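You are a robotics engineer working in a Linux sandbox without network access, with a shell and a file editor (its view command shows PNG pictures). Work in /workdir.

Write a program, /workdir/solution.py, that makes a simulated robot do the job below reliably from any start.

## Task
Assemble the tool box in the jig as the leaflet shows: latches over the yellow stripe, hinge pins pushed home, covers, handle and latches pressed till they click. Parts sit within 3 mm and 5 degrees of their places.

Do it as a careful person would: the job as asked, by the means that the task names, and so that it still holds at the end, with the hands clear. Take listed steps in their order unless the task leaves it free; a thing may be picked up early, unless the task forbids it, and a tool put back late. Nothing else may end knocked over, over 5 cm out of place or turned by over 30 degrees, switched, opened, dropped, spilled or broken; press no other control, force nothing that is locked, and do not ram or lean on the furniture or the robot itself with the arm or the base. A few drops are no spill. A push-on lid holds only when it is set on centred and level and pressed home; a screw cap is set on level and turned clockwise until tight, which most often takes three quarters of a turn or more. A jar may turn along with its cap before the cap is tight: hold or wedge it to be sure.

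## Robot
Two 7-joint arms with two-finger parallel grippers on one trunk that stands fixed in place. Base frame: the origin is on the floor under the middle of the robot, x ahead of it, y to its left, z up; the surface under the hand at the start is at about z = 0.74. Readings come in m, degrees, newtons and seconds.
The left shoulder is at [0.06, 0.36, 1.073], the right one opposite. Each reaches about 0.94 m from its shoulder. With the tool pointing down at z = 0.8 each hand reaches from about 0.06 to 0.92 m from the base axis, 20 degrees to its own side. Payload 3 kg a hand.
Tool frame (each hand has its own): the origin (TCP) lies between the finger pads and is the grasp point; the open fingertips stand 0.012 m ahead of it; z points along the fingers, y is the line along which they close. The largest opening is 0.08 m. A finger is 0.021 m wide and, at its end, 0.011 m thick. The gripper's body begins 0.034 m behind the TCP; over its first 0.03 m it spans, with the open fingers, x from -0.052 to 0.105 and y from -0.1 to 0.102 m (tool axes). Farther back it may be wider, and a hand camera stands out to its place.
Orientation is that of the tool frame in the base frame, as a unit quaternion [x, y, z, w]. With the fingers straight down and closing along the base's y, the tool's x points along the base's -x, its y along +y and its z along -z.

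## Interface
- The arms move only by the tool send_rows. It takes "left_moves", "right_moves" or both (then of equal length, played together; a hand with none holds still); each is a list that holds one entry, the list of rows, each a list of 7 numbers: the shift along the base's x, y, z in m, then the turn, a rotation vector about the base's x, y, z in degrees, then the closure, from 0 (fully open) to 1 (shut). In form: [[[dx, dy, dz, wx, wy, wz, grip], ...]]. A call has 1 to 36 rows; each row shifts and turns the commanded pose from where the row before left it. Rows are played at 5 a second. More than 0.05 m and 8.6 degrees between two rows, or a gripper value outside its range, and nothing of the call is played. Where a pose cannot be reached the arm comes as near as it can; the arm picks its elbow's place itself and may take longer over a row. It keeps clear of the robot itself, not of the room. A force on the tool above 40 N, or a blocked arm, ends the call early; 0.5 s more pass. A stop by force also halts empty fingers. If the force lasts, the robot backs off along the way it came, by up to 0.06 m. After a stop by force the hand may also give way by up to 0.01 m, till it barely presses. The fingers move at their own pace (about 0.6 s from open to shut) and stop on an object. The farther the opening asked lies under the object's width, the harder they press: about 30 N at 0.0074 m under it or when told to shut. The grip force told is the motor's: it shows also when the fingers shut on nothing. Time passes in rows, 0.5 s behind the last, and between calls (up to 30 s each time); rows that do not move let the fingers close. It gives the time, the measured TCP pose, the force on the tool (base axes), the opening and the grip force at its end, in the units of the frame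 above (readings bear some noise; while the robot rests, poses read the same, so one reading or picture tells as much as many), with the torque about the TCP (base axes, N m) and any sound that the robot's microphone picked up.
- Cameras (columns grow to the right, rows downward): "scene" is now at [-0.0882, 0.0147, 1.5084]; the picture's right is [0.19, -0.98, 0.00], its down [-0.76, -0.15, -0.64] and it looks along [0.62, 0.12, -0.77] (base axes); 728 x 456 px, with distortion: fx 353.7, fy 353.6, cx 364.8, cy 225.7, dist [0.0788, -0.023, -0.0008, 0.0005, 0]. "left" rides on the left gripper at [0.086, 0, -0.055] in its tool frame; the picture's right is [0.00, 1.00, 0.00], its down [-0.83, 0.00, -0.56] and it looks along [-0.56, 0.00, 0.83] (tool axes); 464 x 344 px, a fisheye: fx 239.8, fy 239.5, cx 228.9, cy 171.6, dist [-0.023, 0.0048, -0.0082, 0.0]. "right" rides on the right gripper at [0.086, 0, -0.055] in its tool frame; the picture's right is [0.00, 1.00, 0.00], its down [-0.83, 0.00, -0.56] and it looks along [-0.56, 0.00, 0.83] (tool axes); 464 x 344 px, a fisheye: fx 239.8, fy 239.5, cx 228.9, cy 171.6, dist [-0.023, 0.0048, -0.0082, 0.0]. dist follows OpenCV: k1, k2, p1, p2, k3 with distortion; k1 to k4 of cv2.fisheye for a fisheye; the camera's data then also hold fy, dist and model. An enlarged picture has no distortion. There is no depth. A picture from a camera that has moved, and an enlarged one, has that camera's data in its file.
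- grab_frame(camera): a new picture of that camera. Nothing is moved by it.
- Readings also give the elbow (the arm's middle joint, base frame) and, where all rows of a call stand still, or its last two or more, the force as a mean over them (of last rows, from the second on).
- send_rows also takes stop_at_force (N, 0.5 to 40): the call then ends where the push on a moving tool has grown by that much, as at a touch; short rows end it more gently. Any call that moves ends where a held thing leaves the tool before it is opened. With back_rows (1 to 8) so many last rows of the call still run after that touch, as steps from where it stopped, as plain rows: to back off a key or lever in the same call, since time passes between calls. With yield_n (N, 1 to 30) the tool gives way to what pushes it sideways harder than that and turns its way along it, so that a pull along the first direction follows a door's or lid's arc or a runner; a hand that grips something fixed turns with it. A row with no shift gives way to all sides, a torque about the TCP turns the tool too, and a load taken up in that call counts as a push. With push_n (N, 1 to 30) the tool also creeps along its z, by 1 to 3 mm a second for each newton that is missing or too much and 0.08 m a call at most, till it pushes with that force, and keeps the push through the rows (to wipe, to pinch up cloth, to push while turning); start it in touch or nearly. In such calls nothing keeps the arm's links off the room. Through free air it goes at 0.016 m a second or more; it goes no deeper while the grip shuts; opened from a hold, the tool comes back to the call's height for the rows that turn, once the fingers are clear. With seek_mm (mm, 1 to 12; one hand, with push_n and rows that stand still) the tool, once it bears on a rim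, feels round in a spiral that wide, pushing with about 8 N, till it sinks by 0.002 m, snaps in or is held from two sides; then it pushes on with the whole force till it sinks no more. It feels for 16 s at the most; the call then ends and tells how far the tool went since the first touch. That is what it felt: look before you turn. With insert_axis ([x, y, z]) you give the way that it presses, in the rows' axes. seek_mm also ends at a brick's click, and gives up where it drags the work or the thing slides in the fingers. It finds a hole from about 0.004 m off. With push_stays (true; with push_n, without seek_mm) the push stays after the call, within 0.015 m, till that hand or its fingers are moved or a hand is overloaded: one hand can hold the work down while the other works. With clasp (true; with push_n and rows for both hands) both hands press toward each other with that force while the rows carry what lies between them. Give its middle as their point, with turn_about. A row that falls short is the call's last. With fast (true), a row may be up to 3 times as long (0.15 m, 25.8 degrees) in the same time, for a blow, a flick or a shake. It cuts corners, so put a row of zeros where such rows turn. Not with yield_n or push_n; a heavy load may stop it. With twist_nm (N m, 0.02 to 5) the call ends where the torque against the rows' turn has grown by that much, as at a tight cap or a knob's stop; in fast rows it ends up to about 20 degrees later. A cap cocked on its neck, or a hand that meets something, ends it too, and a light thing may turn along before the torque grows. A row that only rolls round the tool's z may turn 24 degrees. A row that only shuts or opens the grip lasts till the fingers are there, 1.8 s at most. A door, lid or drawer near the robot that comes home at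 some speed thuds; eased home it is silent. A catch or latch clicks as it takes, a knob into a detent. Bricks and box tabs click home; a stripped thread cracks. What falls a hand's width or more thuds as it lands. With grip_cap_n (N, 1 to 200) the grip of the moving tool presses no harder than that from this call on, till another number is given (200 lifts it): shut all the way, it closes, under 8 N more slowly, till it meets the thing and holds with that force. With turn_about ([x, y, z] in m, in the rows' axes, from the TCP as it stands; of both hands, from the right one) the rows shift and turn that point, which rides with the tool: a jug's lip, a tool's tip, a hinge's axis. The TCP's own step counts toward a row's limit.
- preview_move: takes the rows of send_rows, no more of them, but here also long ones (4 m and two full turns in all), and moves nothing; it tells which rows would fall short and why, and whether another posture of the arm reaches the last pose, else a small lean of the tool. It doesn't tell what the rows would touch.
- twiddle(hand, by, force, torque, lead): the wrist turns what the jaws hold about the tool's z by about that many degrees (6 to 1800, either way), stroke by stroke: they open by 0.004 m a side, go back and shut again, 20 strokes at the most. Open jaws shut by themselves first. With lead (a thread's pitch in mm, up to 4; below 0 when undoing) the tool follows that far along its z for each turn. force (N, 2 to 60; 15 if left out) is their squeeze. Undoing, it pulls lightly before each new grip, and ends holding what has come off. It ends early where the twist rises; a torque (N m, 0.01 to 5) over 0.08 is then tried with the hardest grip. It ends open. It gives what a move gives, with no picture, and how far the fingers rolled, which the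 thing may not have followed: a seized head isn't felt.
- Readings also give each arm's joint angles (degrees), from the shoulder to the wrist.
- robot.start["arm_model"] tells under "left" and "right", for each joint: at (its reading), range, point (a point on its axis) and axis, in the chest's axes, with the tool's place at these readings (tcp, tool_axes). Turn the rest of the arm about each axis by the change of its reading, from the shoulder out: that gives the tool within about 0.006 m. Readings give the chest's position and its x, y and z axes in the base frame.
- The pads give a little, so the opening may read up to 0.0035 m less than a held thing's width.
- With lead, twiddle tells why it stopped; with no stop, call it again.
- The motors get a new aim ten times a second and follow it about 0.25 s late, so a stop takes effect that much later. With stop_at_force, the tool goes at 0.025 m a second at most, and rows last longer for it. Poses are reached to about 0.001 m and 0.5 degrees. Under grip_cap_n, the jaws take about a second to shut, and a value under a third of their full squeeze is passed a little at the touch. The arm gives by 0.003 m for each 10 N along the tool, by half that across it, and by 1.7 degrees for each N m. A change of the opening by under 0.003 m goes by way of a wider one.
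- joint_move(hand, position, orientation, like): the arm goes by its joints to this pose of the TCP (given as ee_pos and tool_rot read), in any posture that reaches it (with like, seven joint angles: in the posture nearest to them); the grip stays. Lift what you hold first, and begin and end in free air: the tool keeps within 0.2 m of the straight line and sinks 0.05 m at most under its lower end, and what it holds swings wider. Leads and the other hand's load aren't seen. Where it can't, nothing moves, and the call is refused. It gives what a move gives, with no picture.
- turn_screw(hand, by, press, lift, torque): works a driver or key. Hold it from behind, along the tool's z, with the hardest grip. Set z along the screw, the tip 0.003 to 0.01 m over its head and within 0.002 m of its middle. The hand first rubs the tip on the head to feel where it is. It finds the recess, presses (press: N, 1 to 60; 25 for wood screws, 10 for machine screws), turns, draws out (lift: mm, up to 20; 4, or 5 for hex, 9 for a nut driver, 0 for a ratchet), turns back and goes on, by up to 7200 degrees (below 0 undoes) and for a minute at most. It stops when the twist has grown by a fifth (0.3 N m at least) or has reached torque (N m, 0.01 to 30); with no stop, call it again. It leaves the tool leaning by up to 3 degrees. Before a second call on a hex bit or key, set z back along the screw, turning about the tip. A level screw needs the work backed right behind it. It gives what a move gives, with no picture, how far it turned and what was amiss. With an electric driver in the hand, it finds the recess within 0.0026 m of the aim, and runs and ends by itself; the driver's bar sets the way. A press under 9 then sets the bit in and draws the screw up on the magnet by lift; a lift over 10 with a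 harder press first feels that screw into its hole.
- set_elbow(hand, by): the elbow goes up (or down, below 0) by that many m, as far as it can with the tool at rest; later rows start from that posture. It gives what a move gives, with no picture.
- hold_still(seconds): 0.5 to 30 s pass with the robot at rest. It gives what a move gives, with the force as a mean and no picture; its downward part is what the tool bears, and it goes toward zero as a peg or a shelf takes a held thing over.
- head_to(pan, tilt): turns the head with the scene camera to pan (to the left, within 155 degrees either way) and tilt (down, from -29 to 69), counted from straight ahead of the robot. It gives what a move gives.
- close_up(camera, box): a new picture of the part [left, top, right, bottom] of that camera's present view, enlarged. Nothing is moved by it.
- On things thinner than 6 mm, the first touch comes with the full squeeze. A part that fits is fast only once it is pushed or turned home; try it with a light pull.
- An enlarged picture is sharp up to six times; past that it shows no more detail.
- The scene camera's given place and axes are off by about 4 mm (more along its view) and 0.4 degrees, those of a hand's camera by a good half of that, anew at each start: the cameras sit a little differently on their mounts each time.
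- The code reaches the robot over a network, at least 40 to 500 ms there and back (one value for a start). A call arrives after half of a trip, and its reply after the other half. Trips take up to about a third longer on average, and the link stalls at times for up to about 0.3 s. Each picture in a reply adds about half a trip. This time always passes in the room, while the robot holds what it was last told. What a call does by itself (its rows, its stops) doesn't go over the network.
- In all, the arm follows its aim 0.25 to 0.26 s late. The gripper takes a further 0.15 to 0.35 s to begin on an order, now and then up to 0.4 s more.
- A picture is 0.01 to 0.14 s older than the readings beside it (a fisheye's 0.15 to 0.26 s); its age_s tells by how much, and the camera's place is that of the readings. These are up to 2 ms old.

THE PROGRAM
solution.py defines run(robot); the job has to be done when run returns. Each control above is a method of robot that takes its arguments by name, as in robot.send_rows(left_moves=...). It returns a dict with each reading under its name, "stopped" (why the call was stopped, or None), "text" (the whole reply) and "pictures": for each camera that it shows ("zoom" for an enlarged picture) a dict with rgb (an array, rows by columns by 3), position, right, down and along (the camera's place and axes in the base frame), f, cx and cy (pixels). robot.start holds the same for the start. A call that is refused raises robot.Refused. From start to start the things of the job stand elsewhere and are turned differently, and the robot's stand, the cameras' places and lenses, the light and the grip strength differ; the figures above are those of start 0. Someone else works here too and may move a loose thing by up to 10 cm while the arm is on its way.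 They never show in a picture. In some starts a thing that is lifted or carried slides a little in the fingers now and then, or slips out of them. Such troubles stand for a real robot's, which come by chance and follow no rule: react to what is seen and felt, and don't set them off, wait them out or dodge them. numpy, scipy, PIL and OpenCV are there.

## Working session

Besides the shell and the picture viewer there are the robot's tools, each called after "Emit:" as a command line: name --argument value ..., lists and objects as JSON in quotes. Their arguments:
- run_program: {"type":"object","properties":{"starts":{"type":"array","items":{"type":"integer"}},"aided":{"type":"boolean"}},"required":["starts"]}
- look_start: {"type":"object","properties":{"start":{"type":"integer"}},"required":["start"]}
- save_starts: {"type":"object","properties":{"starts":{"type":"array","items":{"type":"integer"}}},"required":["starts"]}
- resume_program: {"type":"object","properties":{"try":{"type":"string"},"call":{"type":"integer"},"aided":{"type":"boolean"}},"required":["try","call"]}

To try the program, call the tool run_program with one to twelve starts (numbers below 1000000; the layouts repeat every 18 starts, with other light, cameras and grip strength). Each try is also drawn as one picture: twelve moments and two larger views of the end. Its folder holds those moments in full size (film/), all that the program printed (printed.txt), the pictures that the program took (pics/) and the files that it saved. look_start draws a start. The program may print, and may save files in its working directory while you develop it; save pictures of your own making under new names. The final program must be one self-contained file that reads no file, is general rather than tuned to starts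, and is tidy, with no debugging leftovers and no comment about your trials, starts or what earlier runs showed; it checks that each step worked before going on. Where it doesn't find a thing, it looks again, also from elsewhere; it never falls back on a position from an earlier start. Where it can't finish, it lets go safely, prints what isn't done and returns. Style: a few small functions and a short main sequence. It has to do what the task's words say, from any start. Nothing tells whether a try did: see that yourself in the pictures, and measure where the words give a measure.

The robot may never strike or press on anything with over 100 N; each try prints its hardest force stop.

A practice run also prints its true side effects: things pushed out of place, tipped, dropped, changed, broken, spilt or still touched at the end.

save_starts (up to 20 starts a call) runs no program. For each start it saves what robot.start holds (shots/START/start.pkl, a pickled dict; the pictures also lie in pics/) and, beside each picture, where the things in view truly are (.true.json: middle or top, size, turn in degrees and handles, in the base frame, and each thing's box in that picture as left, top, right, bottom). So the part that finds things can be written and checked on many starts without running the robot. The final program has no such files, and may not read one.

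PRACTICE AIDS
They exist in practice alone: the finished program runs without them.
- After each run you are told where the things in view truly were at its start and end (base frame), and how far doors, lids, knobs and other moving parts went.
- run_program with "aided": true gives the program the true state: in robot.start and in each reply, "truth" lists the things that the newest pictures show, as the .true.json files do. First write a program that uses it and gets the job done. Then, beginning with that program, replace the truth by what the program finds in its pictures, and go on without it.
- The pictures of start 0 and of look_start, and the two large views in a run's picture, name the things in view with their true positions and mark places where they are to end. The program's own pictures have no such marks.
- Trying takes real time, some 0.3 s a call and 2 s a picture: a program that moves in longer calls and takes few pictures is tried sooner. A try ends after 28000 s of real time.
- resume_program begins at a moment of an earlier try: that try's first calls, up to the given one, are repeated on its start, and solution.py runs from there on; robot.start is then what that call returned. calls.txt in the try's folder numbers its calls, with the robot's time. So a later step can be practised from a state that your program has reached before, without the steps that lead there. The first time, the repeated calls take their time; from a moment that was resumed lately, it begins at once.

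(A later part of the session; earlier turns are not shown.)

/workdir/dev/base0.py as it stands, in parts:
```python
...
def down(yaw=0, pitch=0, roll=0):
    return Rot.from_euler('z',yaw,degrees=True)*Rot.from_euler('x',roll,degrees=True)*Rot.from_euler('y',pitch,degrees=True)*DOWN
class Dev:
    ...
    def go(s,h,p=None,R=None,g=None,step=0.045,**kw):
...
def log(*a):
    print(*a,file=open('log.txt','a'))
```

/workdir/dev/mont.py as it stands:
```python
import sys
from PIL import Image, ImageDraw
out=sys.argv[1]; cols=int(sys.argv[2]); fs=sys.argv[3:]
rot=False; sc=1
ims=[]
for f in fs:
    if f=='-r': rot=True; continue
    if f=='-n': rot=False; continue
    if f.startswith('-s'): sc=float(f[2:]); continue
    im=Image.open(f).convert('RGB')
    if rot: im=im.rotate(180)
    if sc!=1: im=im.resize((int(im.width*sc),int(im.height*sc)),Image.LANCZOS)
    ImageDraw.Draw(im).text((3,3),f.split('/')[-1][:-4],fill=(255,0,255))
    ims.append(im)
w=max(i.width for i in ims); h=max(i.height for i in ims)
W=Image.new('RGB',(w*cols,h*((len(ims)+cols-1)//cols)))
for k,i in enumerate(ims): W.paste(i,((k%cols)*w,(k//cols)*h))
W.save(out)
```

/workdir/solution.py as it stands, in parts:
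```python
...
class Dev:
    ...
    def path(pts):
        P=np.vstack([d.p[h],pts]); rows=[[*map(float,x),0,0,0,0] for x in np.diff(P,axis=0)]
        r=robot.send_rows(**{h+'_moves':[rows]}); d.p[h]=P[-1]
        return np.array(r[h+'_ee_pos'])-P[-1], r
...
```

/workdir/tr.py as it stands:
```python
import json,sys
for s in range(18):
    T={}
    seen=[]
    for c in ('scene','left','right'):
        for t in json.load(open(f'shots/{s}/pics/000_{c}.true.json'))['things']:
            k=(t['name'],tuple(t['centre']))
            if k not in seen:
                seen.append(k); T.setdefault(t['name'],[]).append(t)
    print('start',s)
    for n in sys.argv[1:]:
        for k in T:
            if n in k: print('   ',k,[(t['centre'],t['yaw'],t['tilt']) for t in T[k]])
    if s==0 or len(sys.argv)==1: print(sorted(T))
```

```bash
cd /workdir; python3 -c "
import pickle,numpy as np
np.set_printoptions(precision=1,suppress=True,linewidth=200,sign=' ')
o=pickle.load(open('runs/007_start0/mv.pkl','rb'))
for m in range(4):
    print('mode',m)
    for x in o:
        if x[0]==m: print(x[2],*(x[3]*1000))
    print('rms',np.sqrt(np.mean([x[3]**2 for x in o if x[0]==m],0)).ravel()*1000)
"
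```

```text
mode 0
[ 0.4 -0.8 -0.5] [-0.8 -0.6  1.1] [-0.8 -0.6  1.2] [ 0.3 -0.5 -0.4] [ 1.   0.7 -0.1]
[-0.1 -1.   0.3] [-0.6 -1.1  1.7] [-0.5 -0.6  1.9] [ 0.6 -0.4 -0.1] [-0.5  0.3 -0.4]
[ 0.8 -0.6  0.2] [ 1.5 -1.2 -0.4] [ 1.2 -0.8  0.3] [-0.1 -0.   0.1] [ 0. -0. -0.]
[-0.4  0.8  0.4] [ 0.5 -1.1 -0.9] [ 0.8 -1.1 -0.9] [-0.3  0.3 -0.1] [-0.2  0.2 -0.1]
[-0.7  0.7  0.1] [-0.3 -0.5  1.7] [-0.3 -0.5  1.7] [-0.2 -1.   0.1] [ 0.7 -0.6 -0.6]
[-1.  -0.1  0. ] [-2.6  0.1 -1.1] [-2.1  0.1 -1. ] [ 0.2 -1.4  0.3] [ 0.1 -0.4  0.3]
[ 0.6  0.7 -0.3] [ 1.3 -4.1 -1.5] [ 1.2 -4.1 -1.3] [-0.6  0.1  0.1] [-0.7 -0.   0. ]
[-0.4  0.9 -0.1] [-1.1 -1.7  0.2] [-1.  -1.7  0. ] [-0.2 -0.7  0.1] [-0.2 -0.8  0.1]
[-1. -0. -0.] [-4.4 -3.1 -1.2] [-5.7 -2.3 -1.3] [-0.3 -0.9 -0.2] [ 0.7 -0.5  0.6]
[-0.8  0.5 -0.2] [-2.5 -2.7  2.2] [-2.1 -3.1  2.3] [-0.4 -1.2 -0.2] [-0.8 -0.4 -0.5]
rms [ 2.   2.   1.3  2.2  1.9  1.4  0.4  0.8  0.2  0.6  0.5  0.3]
mode 1
[-0.6  0.7  0.3] [-1.4  1.2  0.2] [-1.3  1.   0.1] [-0.   0.1 -1. ] [ 0.2  0.3  0.2]
[-0.5  0.8 -0.1] [-0.  -1.2 -0.2] [-0.1 -1.5 -0.5] [-0.5 -0.1 -0.5] [-0.5 -0.2 -0.5]
[ 0.7  0.7 -0.2] [ 0.1  0.7 -0. ] [-0.   0.6  0.1] [ 0.2 -0.6  1.2] [-0.9 -0.6 -0.3]
[-0.3 -0.8 -0.5] [-0.9 -1.9  0.8] [-1.  -1.7  0.9] [-1.2 -0.4 -0.1] [-0.4  0.7 -1. ]
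[ 0.5  0.2 -0.9] [-0.1 -2.2 -0.2] [-0.1 -2.2 -0.2] [ 0.2  0.2 -0.2] [ 0.2  0.  -0.1]
[ 0.6  0.4  0.7] [-0.8 -1.   1.6] [-0.9 -1.2  1.4] [-1.  -0.1 -0.2] [-0.5 -0.7 -0. ]
[-0.  -0.9  0.4] [ 0.5 -1.3 -0.9] [ 0.6 -1.2 -1. ] [-0.4 -1.4  0.2] [ 0.3  0.4  0.8]
[ 0.5 -0.8  0. ] [-1.1 -1.4  1.1] [-1.1 -1.2  1.2] [-0.4 -0.9  0.1] [-0.5  0.2 -0.7]
[ 0.7 -0.7 -0.3] [-3.3 -2.8  0.6] [-3.2 -2.9  0.7] [-0.9 -0.4  0.7] [-0.8 -0.5 -0.2]
[-0.1 -0.2 -1. ] [-2.1 -2.8 -1. ] [-2.  -2.6 -0.8] [-1.2 -0.6 -0.1] [-0.3  1.2  0. ]
rms [ 1.4  1.8  0.8  1.4  1.8  0.8  0.7  0.6  0.6  0.5  0.6  0.5]
mode 2
[ 1.  -0.2 -0.2] [-1.1  0.5  0.1] [-1.1  0.5  0.1] [-1.1  0.5  0.1] [-0.1 -0.4 -0. ]
[ 0.2 -0.9 -0.3] [-0.5 -0.6  0.8] [-0.4 -0.6  0.8] [ 0.5 -0.5 -0.3] [ 0.4  0.8 -0.1]
[-0.6 -0.7 -0.4] [-1.2 -1.2  0.1] [-1.2 -1.1  0.1] [ 0.2  0.   0.1] [ 0.1 -0.2  0.3]
[ 0.6 -0.8  0.1] [-0.4 -0.7  0.1] [-0.4 -0.7  0.2] [-0.7  0.4  0.2] [-0.5 -0.6  0.4]
[ 0.1 -1.   0.2] [-1.2 -1.6 -0.3] [-0.9 -2.   0.2] [ 0.1 -0.8  0.4] [-0.2  0.4 -1. ]
[-0.4  0.9 -0.1] [-1.3 -3.   0.1] [-1.2 -2.9  0.1] [ 0.8  0.1  0.1] [ 0.7 -0.   0.1]
[ 0.9 -0.4 -0.2] [-0.6 -1.8  0.1] [-0.6 -1.7  0.1] [-0.8 -0.6  0. ] [ 0.2  0.2  0.2]
[-0.   1.  -0.2] [-1.8 -2.4 -0.6] [-1.8 -2.3 -0.6] [-0.8 -0.5  0.9] [ 0.2 -0.4  0.7]
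[-0.1  1.   0. ] [-2.8 -3.   0.3] [-2.8 -3.   0.2] [ 0.2 -0.8 -0.1] [ 0.1 -0.   0. ]
[ 0.9 -0.3  0.4] [-1.6 -2.  -0. ] [-1.6 -2.  -0.1] [-0.4 -0.4 -0.1] [-1.7 -0.7 -0.2]
rms [ 1.4  1.9  0.4  1.4  1.9  0.3  0.6  0.5  0.3  0.6  0.4  0.4]
mode 3
[ 0.8  0.3 -0.5] [-0.5  0.2  0.5] [-0.4  0.2  0.6] [-0.4  0.  -0.4] [-0.3  0.  -0.3]
[-0.4  0.7  0.6] [-0.3 -0.3  0.8] [-0.3 -0.4  1. ] [-0.3 -0.5 -0.3] [-0.4  0.7 -0. ]
[ 0.2  0.9  0.4] [-0.9 -0.9 -0.7] [-1.  -0.8 -0.5] [-0.  -0.4  0.6] [-0.  -0.5  0.6]
[ 0.9 -0.4  0.3] [-0.8 -1.3  0.6] [-0.8 -1.3  0.8] [-0.9  0.1  1. ] [ 0.1  0.1 -0.7]
[ 0.9  0.2 -0.3] [-0.8 -1.5 -0.6] [-0.7 -1.5 -0.4] [ 0.2 -0.5  0.9] [-0.  -0.5 -0.4]
[-0.2 -0.9  0.5] [-0.8 -2.1 -0.3] [-0.8 -2.1 -0.2] [-0.8 -0.9 -0.3] [ 0.1 -0.8 -0.4]
[-1.   0.2  0. ] [-2.1 -2.2  0.3] [-2.1 -2.1  0.4] [-0.8 -0.8  0.8] [-0.1  0.5 -0.5]
[-0.2  0.   1. ] [-2.1 -2.   0.6] [-2.1 -1.9  0.6] [ 0.6 -0.5 -0.8] [-0.2 -0.7  0.4]
[-0.4 -0.9  0.3] [-2.1 -2.2 -0.8] [-2.1 -2.4 -0.6] [-1.1 -1.  -0.8] [-0.1  0.3 -0.5]
[-0.8  0.5 -0.4] [-2.1 -2.6 -0.1] [-2.  -2.6  0.1] [-0.7 -0.6 -0.7] [-0.7 -0.7 -0.7]
rms [ 1.4  1.7  0.6  1.4  1.7  0.6  0.7  0.6  0.7  0.3  0.6  0.5]
```

```bash
cd /workdir; python3 -c "
import pickle,numpy as np
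np.set_printoptions(precision=2,suppress=True,linewidth=200,sign=' ')
o=pickle.load(open('runs/007_start0/mv.pkl','rb'))
X=[];Y=[]
for a,b in zip(o[:-1],o[1:]):
    for i in range(3):
        X.append([a[3][1][i],a[4][-1][i],a[3][-1][i],b[2][i]*1e-3]); Y.append(b[3][1][i])
X=np.array(X);Y=np.array(Y);w=np.linalg.lstsq(X,Y,rcond=None)[0];print(w,(Y-X@w).std()*1000)
for x in o[:40]: print(x[0],x[1],(x[3][1]*1000).round(1),(x[4][-1]*1000).round(1),(x[3][-1]*1000).round(1))
"
```

```text
[ 0.3  -0.52  0.52  0.23] 0.9844837214514521
0 [ 0.64  0.05  0.9 ] [-0.8 -0.6  1.2] [ 0.4  0.7 -0.6] [ 1.   0.7 -0.1]
1 [ 0.54  0.16  0.95] [-1.3  1.   0.1] [ 1.  -0.8  0.6] [ 0.2  0.3  0.2]
2 [ 0.64  0.15  0.93] [-1.1  0.5  0.1] [ 1.5 -0.7 -0.1] [-0.1 -0.4 -0. ]
3 [ 0.69  0.16  0.9 ] [-0.4  0.2  0.6] [ 0.6 -0.2 -0.2] [-0.3  0.  -0.3]
0 [ 0.68  0.01  0.94] [-0.5 -0.6  1.9] [-0.1  0.7 -1.3] [-0.5  0.3 -0.4]
1 [ 0.57  0.17  0.93] [-0.1 -1.5 -0.5] [ 0.4  1.2  0.7] [-0.5 -0.2 -0.5]
2 [ 0.59  0.08  0.9 ] [-0.4 -0.6  0.8] [-0.1  0.8 -0.4] [ 0.4  0.8 -0.1]
3 [ 0.56  0.13  0.94] [-0.3 -0.4  1. ] [ 0.4  0.7 -0.4] [-0.4  0.7 -0. ]
0 [ 0.64  0.08  0.96] [ 1.2 -0.8  0.3] [-0.8  0.6 -0.2] [ 0. -0. -0.]
1 [ 0.7   0.14  0.94] [-0.   0.6  0.1] [-0.1  0.  -0.9] [-0.9 -0.6 -0.3]
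2 [ 0.65  0.08  0.91] [-1.2 -1.1  0.1] [ 0.6  0.7 -0.1] [ 0.1 -0.2  0.3]
3 [ 0.66  0.11  0.92] [-1.  -0.8 -0.5] [ 0.8  0.8 -0. ] [-0.  -0.5  0.6]
0 [ 0.62  0.18  0.96] [ 0.8 -1.1 -0.9] [-0.3  0.6  0.8] [-0.2  0.2 -0.1]
1 [ 0.6   0.11  0.92] [-1.  -1.7  0.9] [ 1.6  1.5 -0.5] [-0.4  0.7 -1. ]
2 [ 0.64  0.07  0.92] [-0.4 -0.7  0.2] [ 0.8  0.2 -0.3] [-0.5 -0.6  0.4]
3 [ 0.68  0.05  0.94] [-0.8 -1.3  0.8] [ 1.3  0.9 -1.3] [ 0.1  0.1 -0.7]
0 [ 0.55  0.17  0.95] [-0.3 -0.5  1.7] [ 0.4  1.1 -1.2] [ 0.7 -0.6 -0.6]
1 [ 0.58  0.18  0.9 ] [-0.1 -2.2 -0.2] [-0.1  1.4  0.3] [ 0.2  0.  -0.1]
2 [ 0.59  0.03  0.93] [-0.9 -2.   0.2] [ 0.5  1.9 -0.4] [-0.2  0.4 -1. ]
3 [ 0.67  0.05  0.9 ] [-0.7 -1.5 -0.4] [ 0.4  1.4 -0.3] [-0.  -0.5 -0.4]
0 [ 0.6   0.04  0.91] [-2.1  0.1 -1. ] [ 1.4  0.9  0.6] [ 0.1 -0.4  0.3]
1 [ 0.63  0.06  0.94] [-0.9 -1.2  1.4] [ 1.3  1.  -0.8] [-0.5 -0.7 -0. ]
2 [ 0.57  0.19  0.92] [-1.2 -2.9  0.1] [ 0.3  2.  -0.1] [ 0.7 -0.   0.1]
3 [ 0.56  0.13  0.96] [-0.8 -2.1 -0.2] [ 1.1  2.1  0.4] [ 0.1 -0.8 -0.4]
0 [ 0.61  0.19  0.93] [ 1.2 -4.1 -1.3] [-0.5  2.8  0.8] [-0.7 -0.   0. ]
1 [ 0.61  0.12  0.96] [ 0.6 -1.2 -1. ] [-0.1  1.9  0.6] [ 0.3  0.4  0.8]
2 [ 0.69  0.09  0.95] [-0.6 -1.7  0.1] [ 1.   1.6 -0.1] [ 0.2  0.2  0.2]
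3 [ 0.62  0.11  0.95] [-2.1 -2.1  0.4] [ 2.   2.  -0.8] [-0.1  0.5 -0.5]
0 [ 0.61  0.15  0.94] [-1.  -1.7  0. ] [ 0.9  1.7 -0.1] [-0.2 -0.8  0.1]
1 [ 0.69  0.02  0.94] [-1.1 -1.2  1.2] [ 1.1  1.5 -0.9] [-0.5  0.2 -0.7]
2 [ 0.69  0.19  0.9 ] [-1.8 -2.3 -0.6] [ 1.8  1.9 -0.2] [ 0.2 -0.4  0.7]
3 [ 0.68  0.2   0.96] [-2.1 -1.9  0.6] [ 1.   1.7  0.2] [-0.2 -0.7  0.4]
0 [ 0.56  0.19  0.95] [-5.7 -2.3 -1.3] [ 4.2  2.3  1. ] [ 0.7 -0.5  0.6]
1 [ 0.67  0.1   0.91] [-3.2 -2.9  0.7] [ 2.8  2.3 -0.9] [-0.8 -0.5 -0.2]
2 [ 0.67  0.18  0.92] [-2.8 -3.   0.2] [ 1.8  2.7 -0.1] [ 0.1 -0.   0. ]
3 [ 0.63  0.09  0.96] [-2.1 -2.4 -0.6] [ 2.3  2.3  0.9] [-0.1  0.3 -0.5]
0 [ 0.55  0.15  0.94] [-2.1 -3.1  2.3] [ 1.7  3.  -1.5] [-0.8 -0.4 -0.5]
1 [ 0.54  0.14  0.9 ] [-2.  -2.6 -0.8] [ 2.3  2.3  0.6] [-0.3  1.2  0. ]
2 [ 0.66  0.1   0.96] [-1.6 -2.  -0.1] [ 1.4  1.6  0.2] [-1.7 -0.7 -0.2]
3 [ 0.55  0.17  0.9 ] [-2.  -2.6  0.1] [ 1.9  2.2  0.4] [-0.7 -0.7 -0.7]
```

```bash
cd /workdir; cat dev/base0.py > solution.py; cat >> solution.py <<'EOF'
def run(robot):
    np.set_printoptions(precision=2,suppress=True,linewidth=200)
    d=Dev(robot)
    def S(tag,h,rows,**kw):
        r=robot.send_rows(**{h+'_moves':[[[float(x) for x in q] for q in rows]]},**kw)
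        extra={k:v for k,v in r.items() if not k.startswith(('left','right','chest','head','text','pictures','t','stopped'))}
        log('##',tag,r['t'],(np.array(r[h+'_ee_pos'])*1000).round(1),r[h+'_force'],r[h+'_width'],r['stopped'],extra)
        return r
    Z=[0,0,0,0,0,0,1]
    for h,p in(('right',[0.53,-0.07,0.79]),('left',[0.53,0.10,0.79])):
        d.go(h,[p[0],p[1],0.95],down(),g=1); d.go(h,p)
        S('start',h,[Z])
        r=S('touch',h,[[0,0,-0.005,0,0,0,1]]*12,stop_at_force=3)
        S('zero',h,[Z]*3)
        S('in2',h,[[0,0,-0.001,0,0,0,1]]*2)
        S('zero',h,[Z]*3)
        S('in2',h,[[0,0,-0.001,0,0,0,1]]*2)
        S('zero',h,[Z]*3)
        S('in2',h,[[0,0,-0.001,0,0,0,1]]*2)
        S('zero',h,[Z]*3)
        S('zero',h,[Z]*3)
        S('up10',h,[[0,0,0.002,0,0,0,1]]*5)
        r=S('push',h,[Z]*8,push_n=10)
        S('zero',h,[Z]*3)
        S('up10',h,[[0,0,0.002,0,0,0,1]]*5)
        if h=='right':
            r=S('seek',h,[Z]*3,push_n=10,seek_mm=3); log(r['text'].split('\n')[-2:])
            S('up10',h,[[0,0,0.002,0,0,0,1]]*5)
            r=robot.preview_move(right_moves=[[[0,0,0.1,0,0,0,1],[0.6,0,0,0,0,0,1]]]); log('##',{k:v for k,v in r.items() if k!='text'})
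            r=robot.preview_move(right_moves=[[[0,0,0.1,0,0,0,1],[0.,0,0,0,0,90,1]]]); log('##',{k:v for k,v in r.items() if k!='text'})
            r=S('r0.04',h,[[0.00004,0,0.001,0,0,0,1]]*36)
            r=S('r0.04',h,[[0.00004,0,0.001,0,0,0,1]]*36)
            r=S('r0.04',h,[[0.00004,0,0.001,0,0,0,1]]*36)
            S('up',h,[[0,0,0.04,0,0,0,1]]*3)
            S('away',h,[[0,-0.04,0,0,0,0,1]]*9)
EOF
```

```text
(no output)
```

Emit:
run_program --starts '[0]'

```text
start 0: the program ran to its end; ended at 90 s after 41 calls; force stops 2, the hardest at 40 N; side effects: none; picture: runs/008_start0/film.png
truly, at the start (base frame, m): tool box body middle [0.753, 0.48, 0.784], turned -99.0 degrees; small box lid middle [0.655, -0.254, 0.756], turned -103.0 degrees; divider middle [0.438, 0.287, 0.772], turned -90.0 degrees; divider middle [0.438, 0.243, 0.772], turned -90.0 degrees; parts cup middle [0.39, 0.564, 0.769], turned -149.0 degrees; parts cup middle [0.397, 0.419, 0.769], turned 24.0 degrees; parts cup middle [0.529, 0.526, 0.769], turned -91.0 degrees; parts cup middle [0.584, 0.392, 0.769], turned -51.0 degrees; hinge pin middle [0.425, 0.182, 0.765], turned -90.0 degrees; bit holder middle [0.454, -0.324, 0.747], turned -85.0 degrees; hinge pin middle [0.425, 0.138, 0.765], turned -90.0 degrees; bit holder middle [0.467, -0.165, 0.747], turned -86.0 degrees; compartment cover middle [0.431, -0.232, 0.75], turned -92.0 degrees; clip latch middle [0.369, -0.023, 0.75], turned -176.0 degrees; compartment cover middle [0.46, -0.396, 0.75], turned 94.0 degrees; clip latch middle [0.405, -0.021, 0.777], turned -90.0 degrees
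truly, at the end (base frame, m): tool box body middle [0.753, 0.48, 0.784], turned -99.0 degrees; small box lid middle [0.655, -0.254, 0.756], turned -103.0 degrees; divider middle [0.438, 0.287, 0.772], turned -90.0 degrees; divider middle [0.438, 0.243, 0.772], turned -90.0 degrees; parts cup middle [0.39, 0.564, 0.769], turned -149.0 degrees; parts cup middle [0.397, 0.419, 0.769], turned 24.0 degrees; parts cup middle [0.529, 0.526, 0.769], turned -91.0 degrees; parts cup middle [0.584, 0.392, 0.769], turned -51.0 degrees; hinge pin middle [0.425, 0.182, 0.765], turned -90.0 degrees; bit holder middle [0.454, -0.324, 0.747], turned -85.0 degrees; hinge pin middle [0.425, 0.138, 0.765], turned -90.0 degrees; bit holder middle [0.467, -0.165, 0.747], turned -86.0 degrees; compartment cover middle [0.431, -0.232, 0.75], turned -92.0 degrees; clip latch middle [0.369, -0.023, 0.75], turned -176.0 degrees; compartment cover middle [0.46, -0.396, 0.75], turned 94.0 degrees; clip latch middle [0.405, -0.021, 0.777], turned -90.0 degrees
```

```bash
cd /workdir; grep '##' runs/008_start0/log.txt | cut -c4- | sed 's/  */ /g' | cut -c1-600
```

```text
start 4.3 [529.6 -71.4 789.7] [-0.1, 0.4, -1.2] 0.0 None {}
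touch 7.2 [530.2 -70.2 752. ] [-0.5, 0.8, 0.1] 0.0 stopped in row 10 (right hand): the force on the tool changed by as much as was asked; the commanded pose now lies on the row's line, as far along as the tool got {}
zero 8.7 [530.2 -70.3 752. ] [0.4, 0.9, 0.2] 0.0 None {}
in2 9.9 [530.3 -70.1 752. ] [-0.8, -1.1, 3.9] 0.0 None {}
zero 11.4 [530.3 -70.1 752. ] [-1.7, -0.8, 4.3] 0.0 None {}
in2 12.8 [530.3 -70. 752. ] [-3.7, -2.9, 12.2] 0.0 None {}
zero 14.3 [530.3 -70. 752. ] [-4.6, -2.7, 13.0] 0.0 None {}
in2 15.6 [530.3 -70. 752. ] [-5.9, -4.4, 16.8] 0.0 None {}
zero 17.1 [530.3 -70. 752. ] [-6.1, -3.6, 15.9] 0.0 None {}
zero 18.6 [530.3 -70. 752. ] [-5.8, -3.6, 16.9] 0.0 None {}
up10 20.5 [530.7 -70. 754.4] [-0.4, 1.0, -0.1] 0.0 None {}
push 22.9 [530.7 -69.9 751.8] [-4.7, -3.1, 12.9] 0.0 None {}
zero 24.4 [530.7 -69.9 751.8] [-3.3, -3.3, 11.6] 0.0 None {}
up10 26.3 [530.7 -70.1 757.9] [0.0, -0.3, 0.0] 0.0 None {}
seek 32.7 [527.1 -73.1 752.3] [-0.9, -4.6, 3.4] 0.0131 stopped in row 3 (right hand): the force on the tool passed its limit at 40 N (the readings are from after the stop); the commanded pose is now the measured one {'stops so far': '1, the hardest at 40 N'}
up10 34.5 [527.9 -72.3 762.8] [-0.3, 0.4, 0.5] 0.0001 None {'stops so far': '1, the hardest at 40 N'}
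{'stopped': None, 'right hand would fall short': 'row 2 (row 2: the arm is stretched; short by 0.312 m and 0.0 degrees; no clear posture reaches the last pose from here)', 'pictures': {}}
{'stopped': None, 'every row is in reach': '', 'pictures': {}}
r0.04 43.5 [527. -71.9 798.3] [0.3, 0.4, 0.1] 0.0001 None {'stops so far': '1, the hardest at 40 N'}
r0.04 51.6 [527.7 -72.2 834.4] [-0.2, -0.4, -0.1] 0.0001 None {'stops so far': '1, the hardest at 40 N'}
r0.04 59.7 [526.6 -71.4 869.9] [-0.4, -0.7, 0.1] 0.0001 None {'stops so far': '1, the hardest at 40 N'}
up 61.2 [527. -72.5 992.5] [0.4, -0.1, 0.2] 0.0001 None {'stops so far': '1, the hardest at 40 N'}
away 63.9 [ 527.7 -434.8 989.1] [-0.4, -0.4, 0.3] 0.0001 None {'stops so far': '1, the hardest at 40 N'}
start 69.2 [529.4 99.4 786.5] [0.1, 0.2, -0.5] 0.0 None {'stops so far': '1, the hardest at 40 N'}
touch 71.5 [529.5 100.6 764.1] [0.1, -1.0, 0.8] 0.0 stopped in row 7 (left hand): the force on the tool changed by as much as was asked; the commanded pose now lies on the row's line, as far along as the tool got {'stops so far': '1, the hardest at 40 N'}
zero 72.9 [529.5 100.5 764.1] [-0.3, -0.4, -0.4] 0.0 None {'stops so far': '1, the hardest at 40 N'}
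in2 74.2 [529.6 100.3 764.1] [-1.9, 1.2, 5.0] 0.0 None {'stops so far': '1, the hardest at 40 N'}
zero 75.8 [529.6 100.3 764.1] [-1.1, 0.3, 4.3] 0.0 None {'stops so far': '1, the hardest at 40 N'}
in2 77.0 [529.6 100.3 764.1] [-3.8, 1.3, 9.9] 0.0 None {'stops so far': '1, the hardest at 40 N'}
zero 78.6 [529.6 100.3 764.1] [-4.2, 3.0, 9.6] 0.0 None {'stops so far': '1, the hardest at 40 N'}
in2 79.8 [529.6 100.3 764.1] [-4.1, 3.6, 12.9] 0.0 None {'stops so far': '1, the hardest at 40 N'}
zero 81.3 [529.6 100.3 764.1] [-5.5, 3.1, 12.7] 0.0 None {'stops so far': '1, the hardest at 40 N'}
zero 82.9 [529.6 100.3 764.1] [-3.8, 2.3, 12.7] 0.0 None {'stops so far': '1, the hardest at 40 N'}
up10 84.7 [530.3 100.4 767.5] [-0.3, -0.7, -0.7] 0.0 None {'stops so far': '1, the hardest at 40 N'}
push 86.1 [530.9 100.9 764. ] [0.3, 0.3, -0.4] 0.0141 stopped in row 3 (left hand): the force on the tool passed its limit at 40 N (the readings are from after the stop); the commanded pose is now the measured one {'stops so far': '2, the hardest at 40 N'}
zero 87.6 [530.9 100.6 764. ] [-0.3, -0.2, -0.1] 0.0 None {'stops so far': '2, the hardest at 40 N'}
up10 89.5 [531.5 100.7 774.9] [0.5, -1.1, -0.7] 0.0 None {'stops so far': '2, the hardest at 40 N'}
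```

```bash
cd /workdir
python3 tr.py pin divider | grep -v "^\['" | awk '/^start/{printf "\n%s %s",$1,$2;next}{printf " %s",$0}' | sed 's/  */ /g; s/hinge pin//; s/, 0\.7[0-9]*\]/]/g'
```

```text
start 0  [([0.425, 0.182], -90.0, 90), ([0.425, 0.138], -90.0, 90)] divider [([0.438, 0.287], -90.0, 0), ([0.438, 0.243], -90.0, 0)]
start 1  [([0.575, 0.182], -90.0, 90), ([0.575, 0.138], -90.0, 90)] divider [([0.588, 0.287], -90.0, 0), ([0.588, 0.243], -90.0, 0)]
start 2  [([0.425, 0.082], -90.0, 90), ([0.425, 0.038], -90.0, 90)] divider [([0.438, 0.187], -90.0, 0), ([0.438, 0.143], -90.0, 0)]
start 3  [([0.525, 0.082], -90.0, 90), ([0.525, 0.038], -90.0, 90)] divider [([0.538, 0.187], -90.0, 0), ([0.538, 0.143], -90.0, 0)]
start 4  [([0.425, 0.032], -90.0, 90), ([0.425, -0.012], -90.0, 90)] divider [([0.438, 0.137], -90.0, 0), ([0.438, 0.093], -90.0, 0)]
start 5  [([0.475, 0.082], -90.0, 90), ([0.475, 0.038], -90.0, 90)] divider [([0.488, 0.187], -90.0, 0), ([0.488, 0.143], -90.0, 0)]
start 6  [([0.475, 0.032], -90.0, 90), ([0.475, -0.012], -90.0, 90)] divider [([0.488, 0.137], -90.0, 0), ([0.488, 0.093], -90.0, 0)]
start 7  [([0.425, 0.132], -90.0, 90), ([0.425, 0.088], -90.0, 90)] divider [([0.438, 0.237], -90.0, 0), ([0.438, 0.193], -90.0, 0)]
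start 8  [([0.575, 0.082], -90.0, 90), ([0.575, 0.038], -90.0, 90)] divider [([0.588, 0.187], -90.0, 0), ([0.588, 0.143], -90.0, 0)]
start 9  [([0.525, 0.182], -90.0, 90), ([0.525, 0.138], -90.0, 90)] divider [([0.538, 0.287], -90.0, 0), ([0.538, 0.243], -90.0, 0)]
start 10  [([0.575, -0.018], -90.0, 90), ([0.575, -0.062], -90.0, 90)] divider [([0.588, 0.087], -90.0, 0), ([0.588, 0.043], -90.0, 0)]
start 11  [([0.425, 0.182], -90.0, 90), ([0.425, 0.138], -90.0, 90)] divider [([0.438, 0.287], -90.0, 0), ([0.438, 0.243], -90.0, 0)]
start 12  [([0.425, 0.132], -90.0, 90), ([0.425, 0.088], -90.0, 90)] divider [([0.438, 0.237], -90.0, 0), ([0.438, 0.193], -90.0, 0)]
start 13  [([0.525, 0.132], -90.0, 90), ([0.525, 0.088], -90.0, 90)] divider [([0.538, 0.237], -90.0, 0), ([0.538, 0.193], -90.0, 0)]
start 14  [([0.525, 0.032], -90.0, 90), ([0.525, -0.012], -90.0, 90)] divider [([0.538, 0.137], -90.0, 0), ([0.538, 0.093], -90.0, 0)]
start 15  [([0.475, 0.032], -90.0, 90), ([0.475, -0.012], -90.0, 90)] divider [([0.488, 0.137], -90.0, 0), ([0.488, 0.093], -90.0, 0)]
start 16  [([0.525, -0.018], -90.0, 90), ([0.525, -0.062], -90.0, 90)] divider [([0.538, 0.087], -90.0, 0), ([0.538, 0.043], -90.0, 0)]
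start 17  [([0.475, 0.032], -90.0, 90), ([0.475, -0.012], -90.0, 90)] divider [([0.488, 0.137], -90.0, 0), ([0.488, 0.093], -90.0, 0)]
```

```bash
cd /workdir; cat > dev/io.py <<'EOF'
EOF
rm dev/io.py; cat > dev/util.py <<'EOF'
import json, numpy as np, cv2, glob
from scipy.spatial.transform import Rotation as Rot
np.set_printoptions(precision=2,suppress=True,linewidth=200)
def load(run,n):
    f=glob.glob(f'/workdir/runs/{run:03d}_*/pics/{n:03d}_*.png')[0]
    c=json.load(open(f[:-3]+'json'))
    for k in('position','right','down','along'): c[k]=np.array(c[k])
    c['rgb']=cv2.imread(f)[...,::-1].copy(); return c
def hit(c,u,v,z,rot=True):
    if rot: u,v=c['rgb'].shape[1]-1-u,c['rgb'].shape[0]-1-v
    d=c['along']+c['right']*(u-c['cx'])/c['f']+c['down']*(v-c['cy'])/c['f']
    return c['position']+d*(z-c['position'][2])/d[2]
def tri(obs):
    A=np.zeros((3,3));b=np.zeros(3)
    for c,u,v in obs:
        d=hit(c,u%464,v%464,0)-c['position'];d/=np.linalg.norm(d);M=np.eye(3)-np.outer(d,d);A+=M;b+=M@c['position']
    return np.linalg.solve(A,b)
EOF
cat > /tmp/a.py <<'EOF'
import sys; sys.path.insert(0,'/workdir/dev')
from util import *
def show(tag,c,z,pts,o=(0,0),yaw=-90):
    R=Rot.from_euler('z',yaw,degrees=True).inv()
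    print(tag,*[(R.apply(hit(c,u%464,v%464,z)-[*o,0])[:2]*1000).round(1) for u,v in pts])
c=load(5,83)
P=[hit(c,u%464,v,0.752) for u,v in[(989,150),(1304,156),(1310,341),(965,330)]]; J=np.mean(P,0)[:2]; print(J*1000)
show('plate',c,.752,[(989,150),(1304,156),(1310,341),(965,330)],J)
show('stripe',c,.752,[(1026,316),(1248,322),(1249,339),(1024,333)],J)
c=load(5,98); show('blockfoot',c,.752,[(1040,760),(1158,763)],J)
for z in(.768,.770,.772): show('blocktop',c,z,[(1036,652),(1160,654),(1161,671),(1034,669)],J)
c=load(5,104); show('foot',c,.752,[(395,1267),(335,1368)],J)
for z in(.768,.770,.772): show('top',c,z,[(268,1213),(304,1213),(295,1345),(255,1343)],J)
c=load(5,6); B=(0.753,0.48)
for z in(.804,.806,.808): show('rim',c,z,[(80,150),(400,153),(411,315),(64,310),(240,151),(240,313),(71,230),(406,230)],B,-99)
show('slot',c,.744,[(195,186),(203,186),(281,187),(290,187)],B,-99)
show('catch',c,.79,[(120,323),(165,324),(310,326),(355,326)],B,-99)
c=load(5,22); show('lug',c,.829,[(114,608),(175,609),(168,676),(100,675),(288,611),(349,611),(352,678),(286,678)],B,-99)
c=load(4,77); L=(0.655,-0.254)
show('lid',c,.772,[(73,700),(397,700),(235,617),(235,777),(145,700),(324,700)],L,-103)
show('sock',c,.758,[(164,678),(195,678),(195,714),(272,679),(304,714)],L,-103)
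show('peg',c,.756,[(117,654),(352,653),(116,739),(353,739)],L,-103)
show('knuck',c,.768,[(97,597),(116,597),(353,597),(372,597)],L,-103)
show('brack',c,.768,[(111,792),(115,792),(168,792),(172,792),(298,792),(302,792),(354,792),(358,792)],L,-103)
c=load(4,42); show('handle',c,.785,[(205,1085),(256,1085),(251,1357),(197,1357)])
c=load(4,53); show('cover',c,.748,[(1111,1036),(1223,1038),(1220,1290),(1102,1288)],(0.431,-0.232),-92); show('rib',c,.761,[(1153,1104),(1176,1104),(1174,1211),(1150,1211)],(0.431,-0.232),-92)
c=load(4,71); show('holes',c,.754,[(1159,111),(1164,163),(1167,205),(1170,248),(1174,290),(1179,346),(1167,346),(1191,346)],(0.454,-0.324),-85)
c=load(4,12); show('latch',c,.747,[(531,131),(863,110),(880,331),(546,353)]);show('hook',c,.757,[(621,118),(641,115),(691,112),(707,347),(637,352)])
c=load(5,71); show('block',c,.775,[(84,38),(427,45),(425,197),(76,190)],J); show('head',c,.7655,[(122,245),(174,245),(148,214),(148,276),(356,281)],J)
c=load(5,55); show('rack',c,.744,[(185,1722),(328,1722),(326,1618)],J)
c=load(4,30); show('railbase',c,.744,[(663,917),(575,825)],J); show('railtop',c,.78,[(600,735),(615,745)],J)
c=load(4,18); show('railbase',c,.744,[(1113,164),(1219,164),(1254,445)],J); show('railtop',c,.78,[(1153,258),(1185,258),(1157,46),(1175,46)],J)
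EOF
python3 /tmp/a.py
```

```text
[617.71  96.37]
plate [-154.    86.1] [154.6  86.8] [152.9 -86.5] [-153.5  -86.4]
stripe [-100.   -72.5] [ 98.9 -71.9] [ 99.6 -86.5] [-100.2  -87.4]
blockfoot [-125.2   66.6] [-103.7   66.8]
blocktop [-126.2   78. ] [-103.8   78.4] [-103.1   73.3] [-125.6   72.9]
blocktop [-125.4   75.2] [-103.4   75.6] [-102.7   70.6] [-124.8   70.2]
blocktop [-124.6   72.4] [-103.    72.8] [-102.4   67.9] [-124.    67.5]
foot [129.7  54.5] [111.   63.2]
top [124.7  73.2] [124.9  68.2] [102.7  68.2] [102.8  73.1]
top [122.8  73. ] [123.   68.1] [101.2  68.1] [101.3  72.9]
top [120.8  72.8] [121.  68.] [99.7 68. ] [99.8 72.7]
rim [-129.    65.5] [135.3  64.3] [133.7 -66.2] [-128.8  -64.3] [ 3.5 65.3] [  4.7 -65.7] [-129.7   -2.3] [135.2  -0.6]
rim [-128.    64.6] [134.4  63.4] [132.8 -66.2] [-127.8  -64.3] [ 3.5 64.4] [  4.8 -65.6] [-128.7   -2.7] [134.2  -1.1]
rim [-127.    63.6] [133.5  62.4] [131.9 -66.2] [-126.8  -64.3] [ 3.6 63.5] [  4.8 -65.6] [-127.6   -3.1] [133.3  -1.5]
slot [-41.9  55.7] [-34.   55.8] [43.  55.2] [51.9 55.3]
catch [-90.4 -74.3] [-54.7 -74.8] [ 59.8 -75.6] [ 95.3 -75.3]
lug [90.7 79.5] [100.4  79.4] [100.6  63.2] [90.6 63.3] [118.4  79.1] [128.1  79.3] [127.9  63.1] [118.1  63. ]
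lid [-127.1   -5.2] [132.2  -6.4] [ 2.9 61.2] [  2.4 -66.9] [-69.4  -5.4] [73.9 -6.1]
sock [-57.   13.1] [-30.9  13. ] [-30.9 -17.3] [33.9 11.8] [ 60.5 -17.7]
peg [-97.4  33.9] [102.2  33.8] [-97.7 -38.1] [101.9 -38.9]
knuck [-110.2   79.2] [-94.6  79.2] [99.8 78.2] [115.3  78.1]
brack [-97.5 -79.3] [-94.2 -79.3] [-51.6 -79.5] [-48.4 -79.5] [ 53.  -79.9] [ 56.2 -79.9] [ 98.  -80.1] [101.2 -80.1]
handle [ 98.9 469.2] [120.3 469.1] [117.7 359. ] [ 96.2 359. ]
cover [-27.1  63.6] [31.3 64.4] [ 32.2 -63.8] [-26.  -64.7]
rib [-3.6 25.4] [ 7.4 25.7] [  8.  -25.3] [ -3.3 -25.7]
holes [ 2.7 35.8] [ 2.8 19.3] [2.6 6.1] [ 2.4 -7.1] [  2.4 -19.9] [  2.4 -36.7] [ -1.2 -36.4] [  6. -37.]
latch [ -6.5 387.5] [ 53.7 391.3] [ 55.4 351.4] [ -2.8 347.6]
hook [ 10.5 387. ] [ 13.9 387.6] [ 22.5 388.1] [ 25.1 348.2] [ 13.6 347.4]
block [ -95.2 -169. ] [ -25.5 -169.3] [ -25.6 -200.5] [ -95.  -200.6]
head [ -87.6 -210. ] [ -76.6 -209.7] [ -82.4 -203.2] [ -81.8 -216.4] [ -38.4 -216.4]
rack [-189.  -208.7] [-130.9 -206.5] [-130.1 -148.2]
railbase [ 146.8 -192.8] [ 145.5 -223.1]
railtop [ 140.3 -215.8] [ 139.8 -212. ]
railbase [  17.4 -227.6] [  17.2 -192.2] [ 146.6 -193.3]
railtop [ 134.3 -213.3] [ 134.3 -207.3] [   3.7 -212.9] [   3.7 -207.1]
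```

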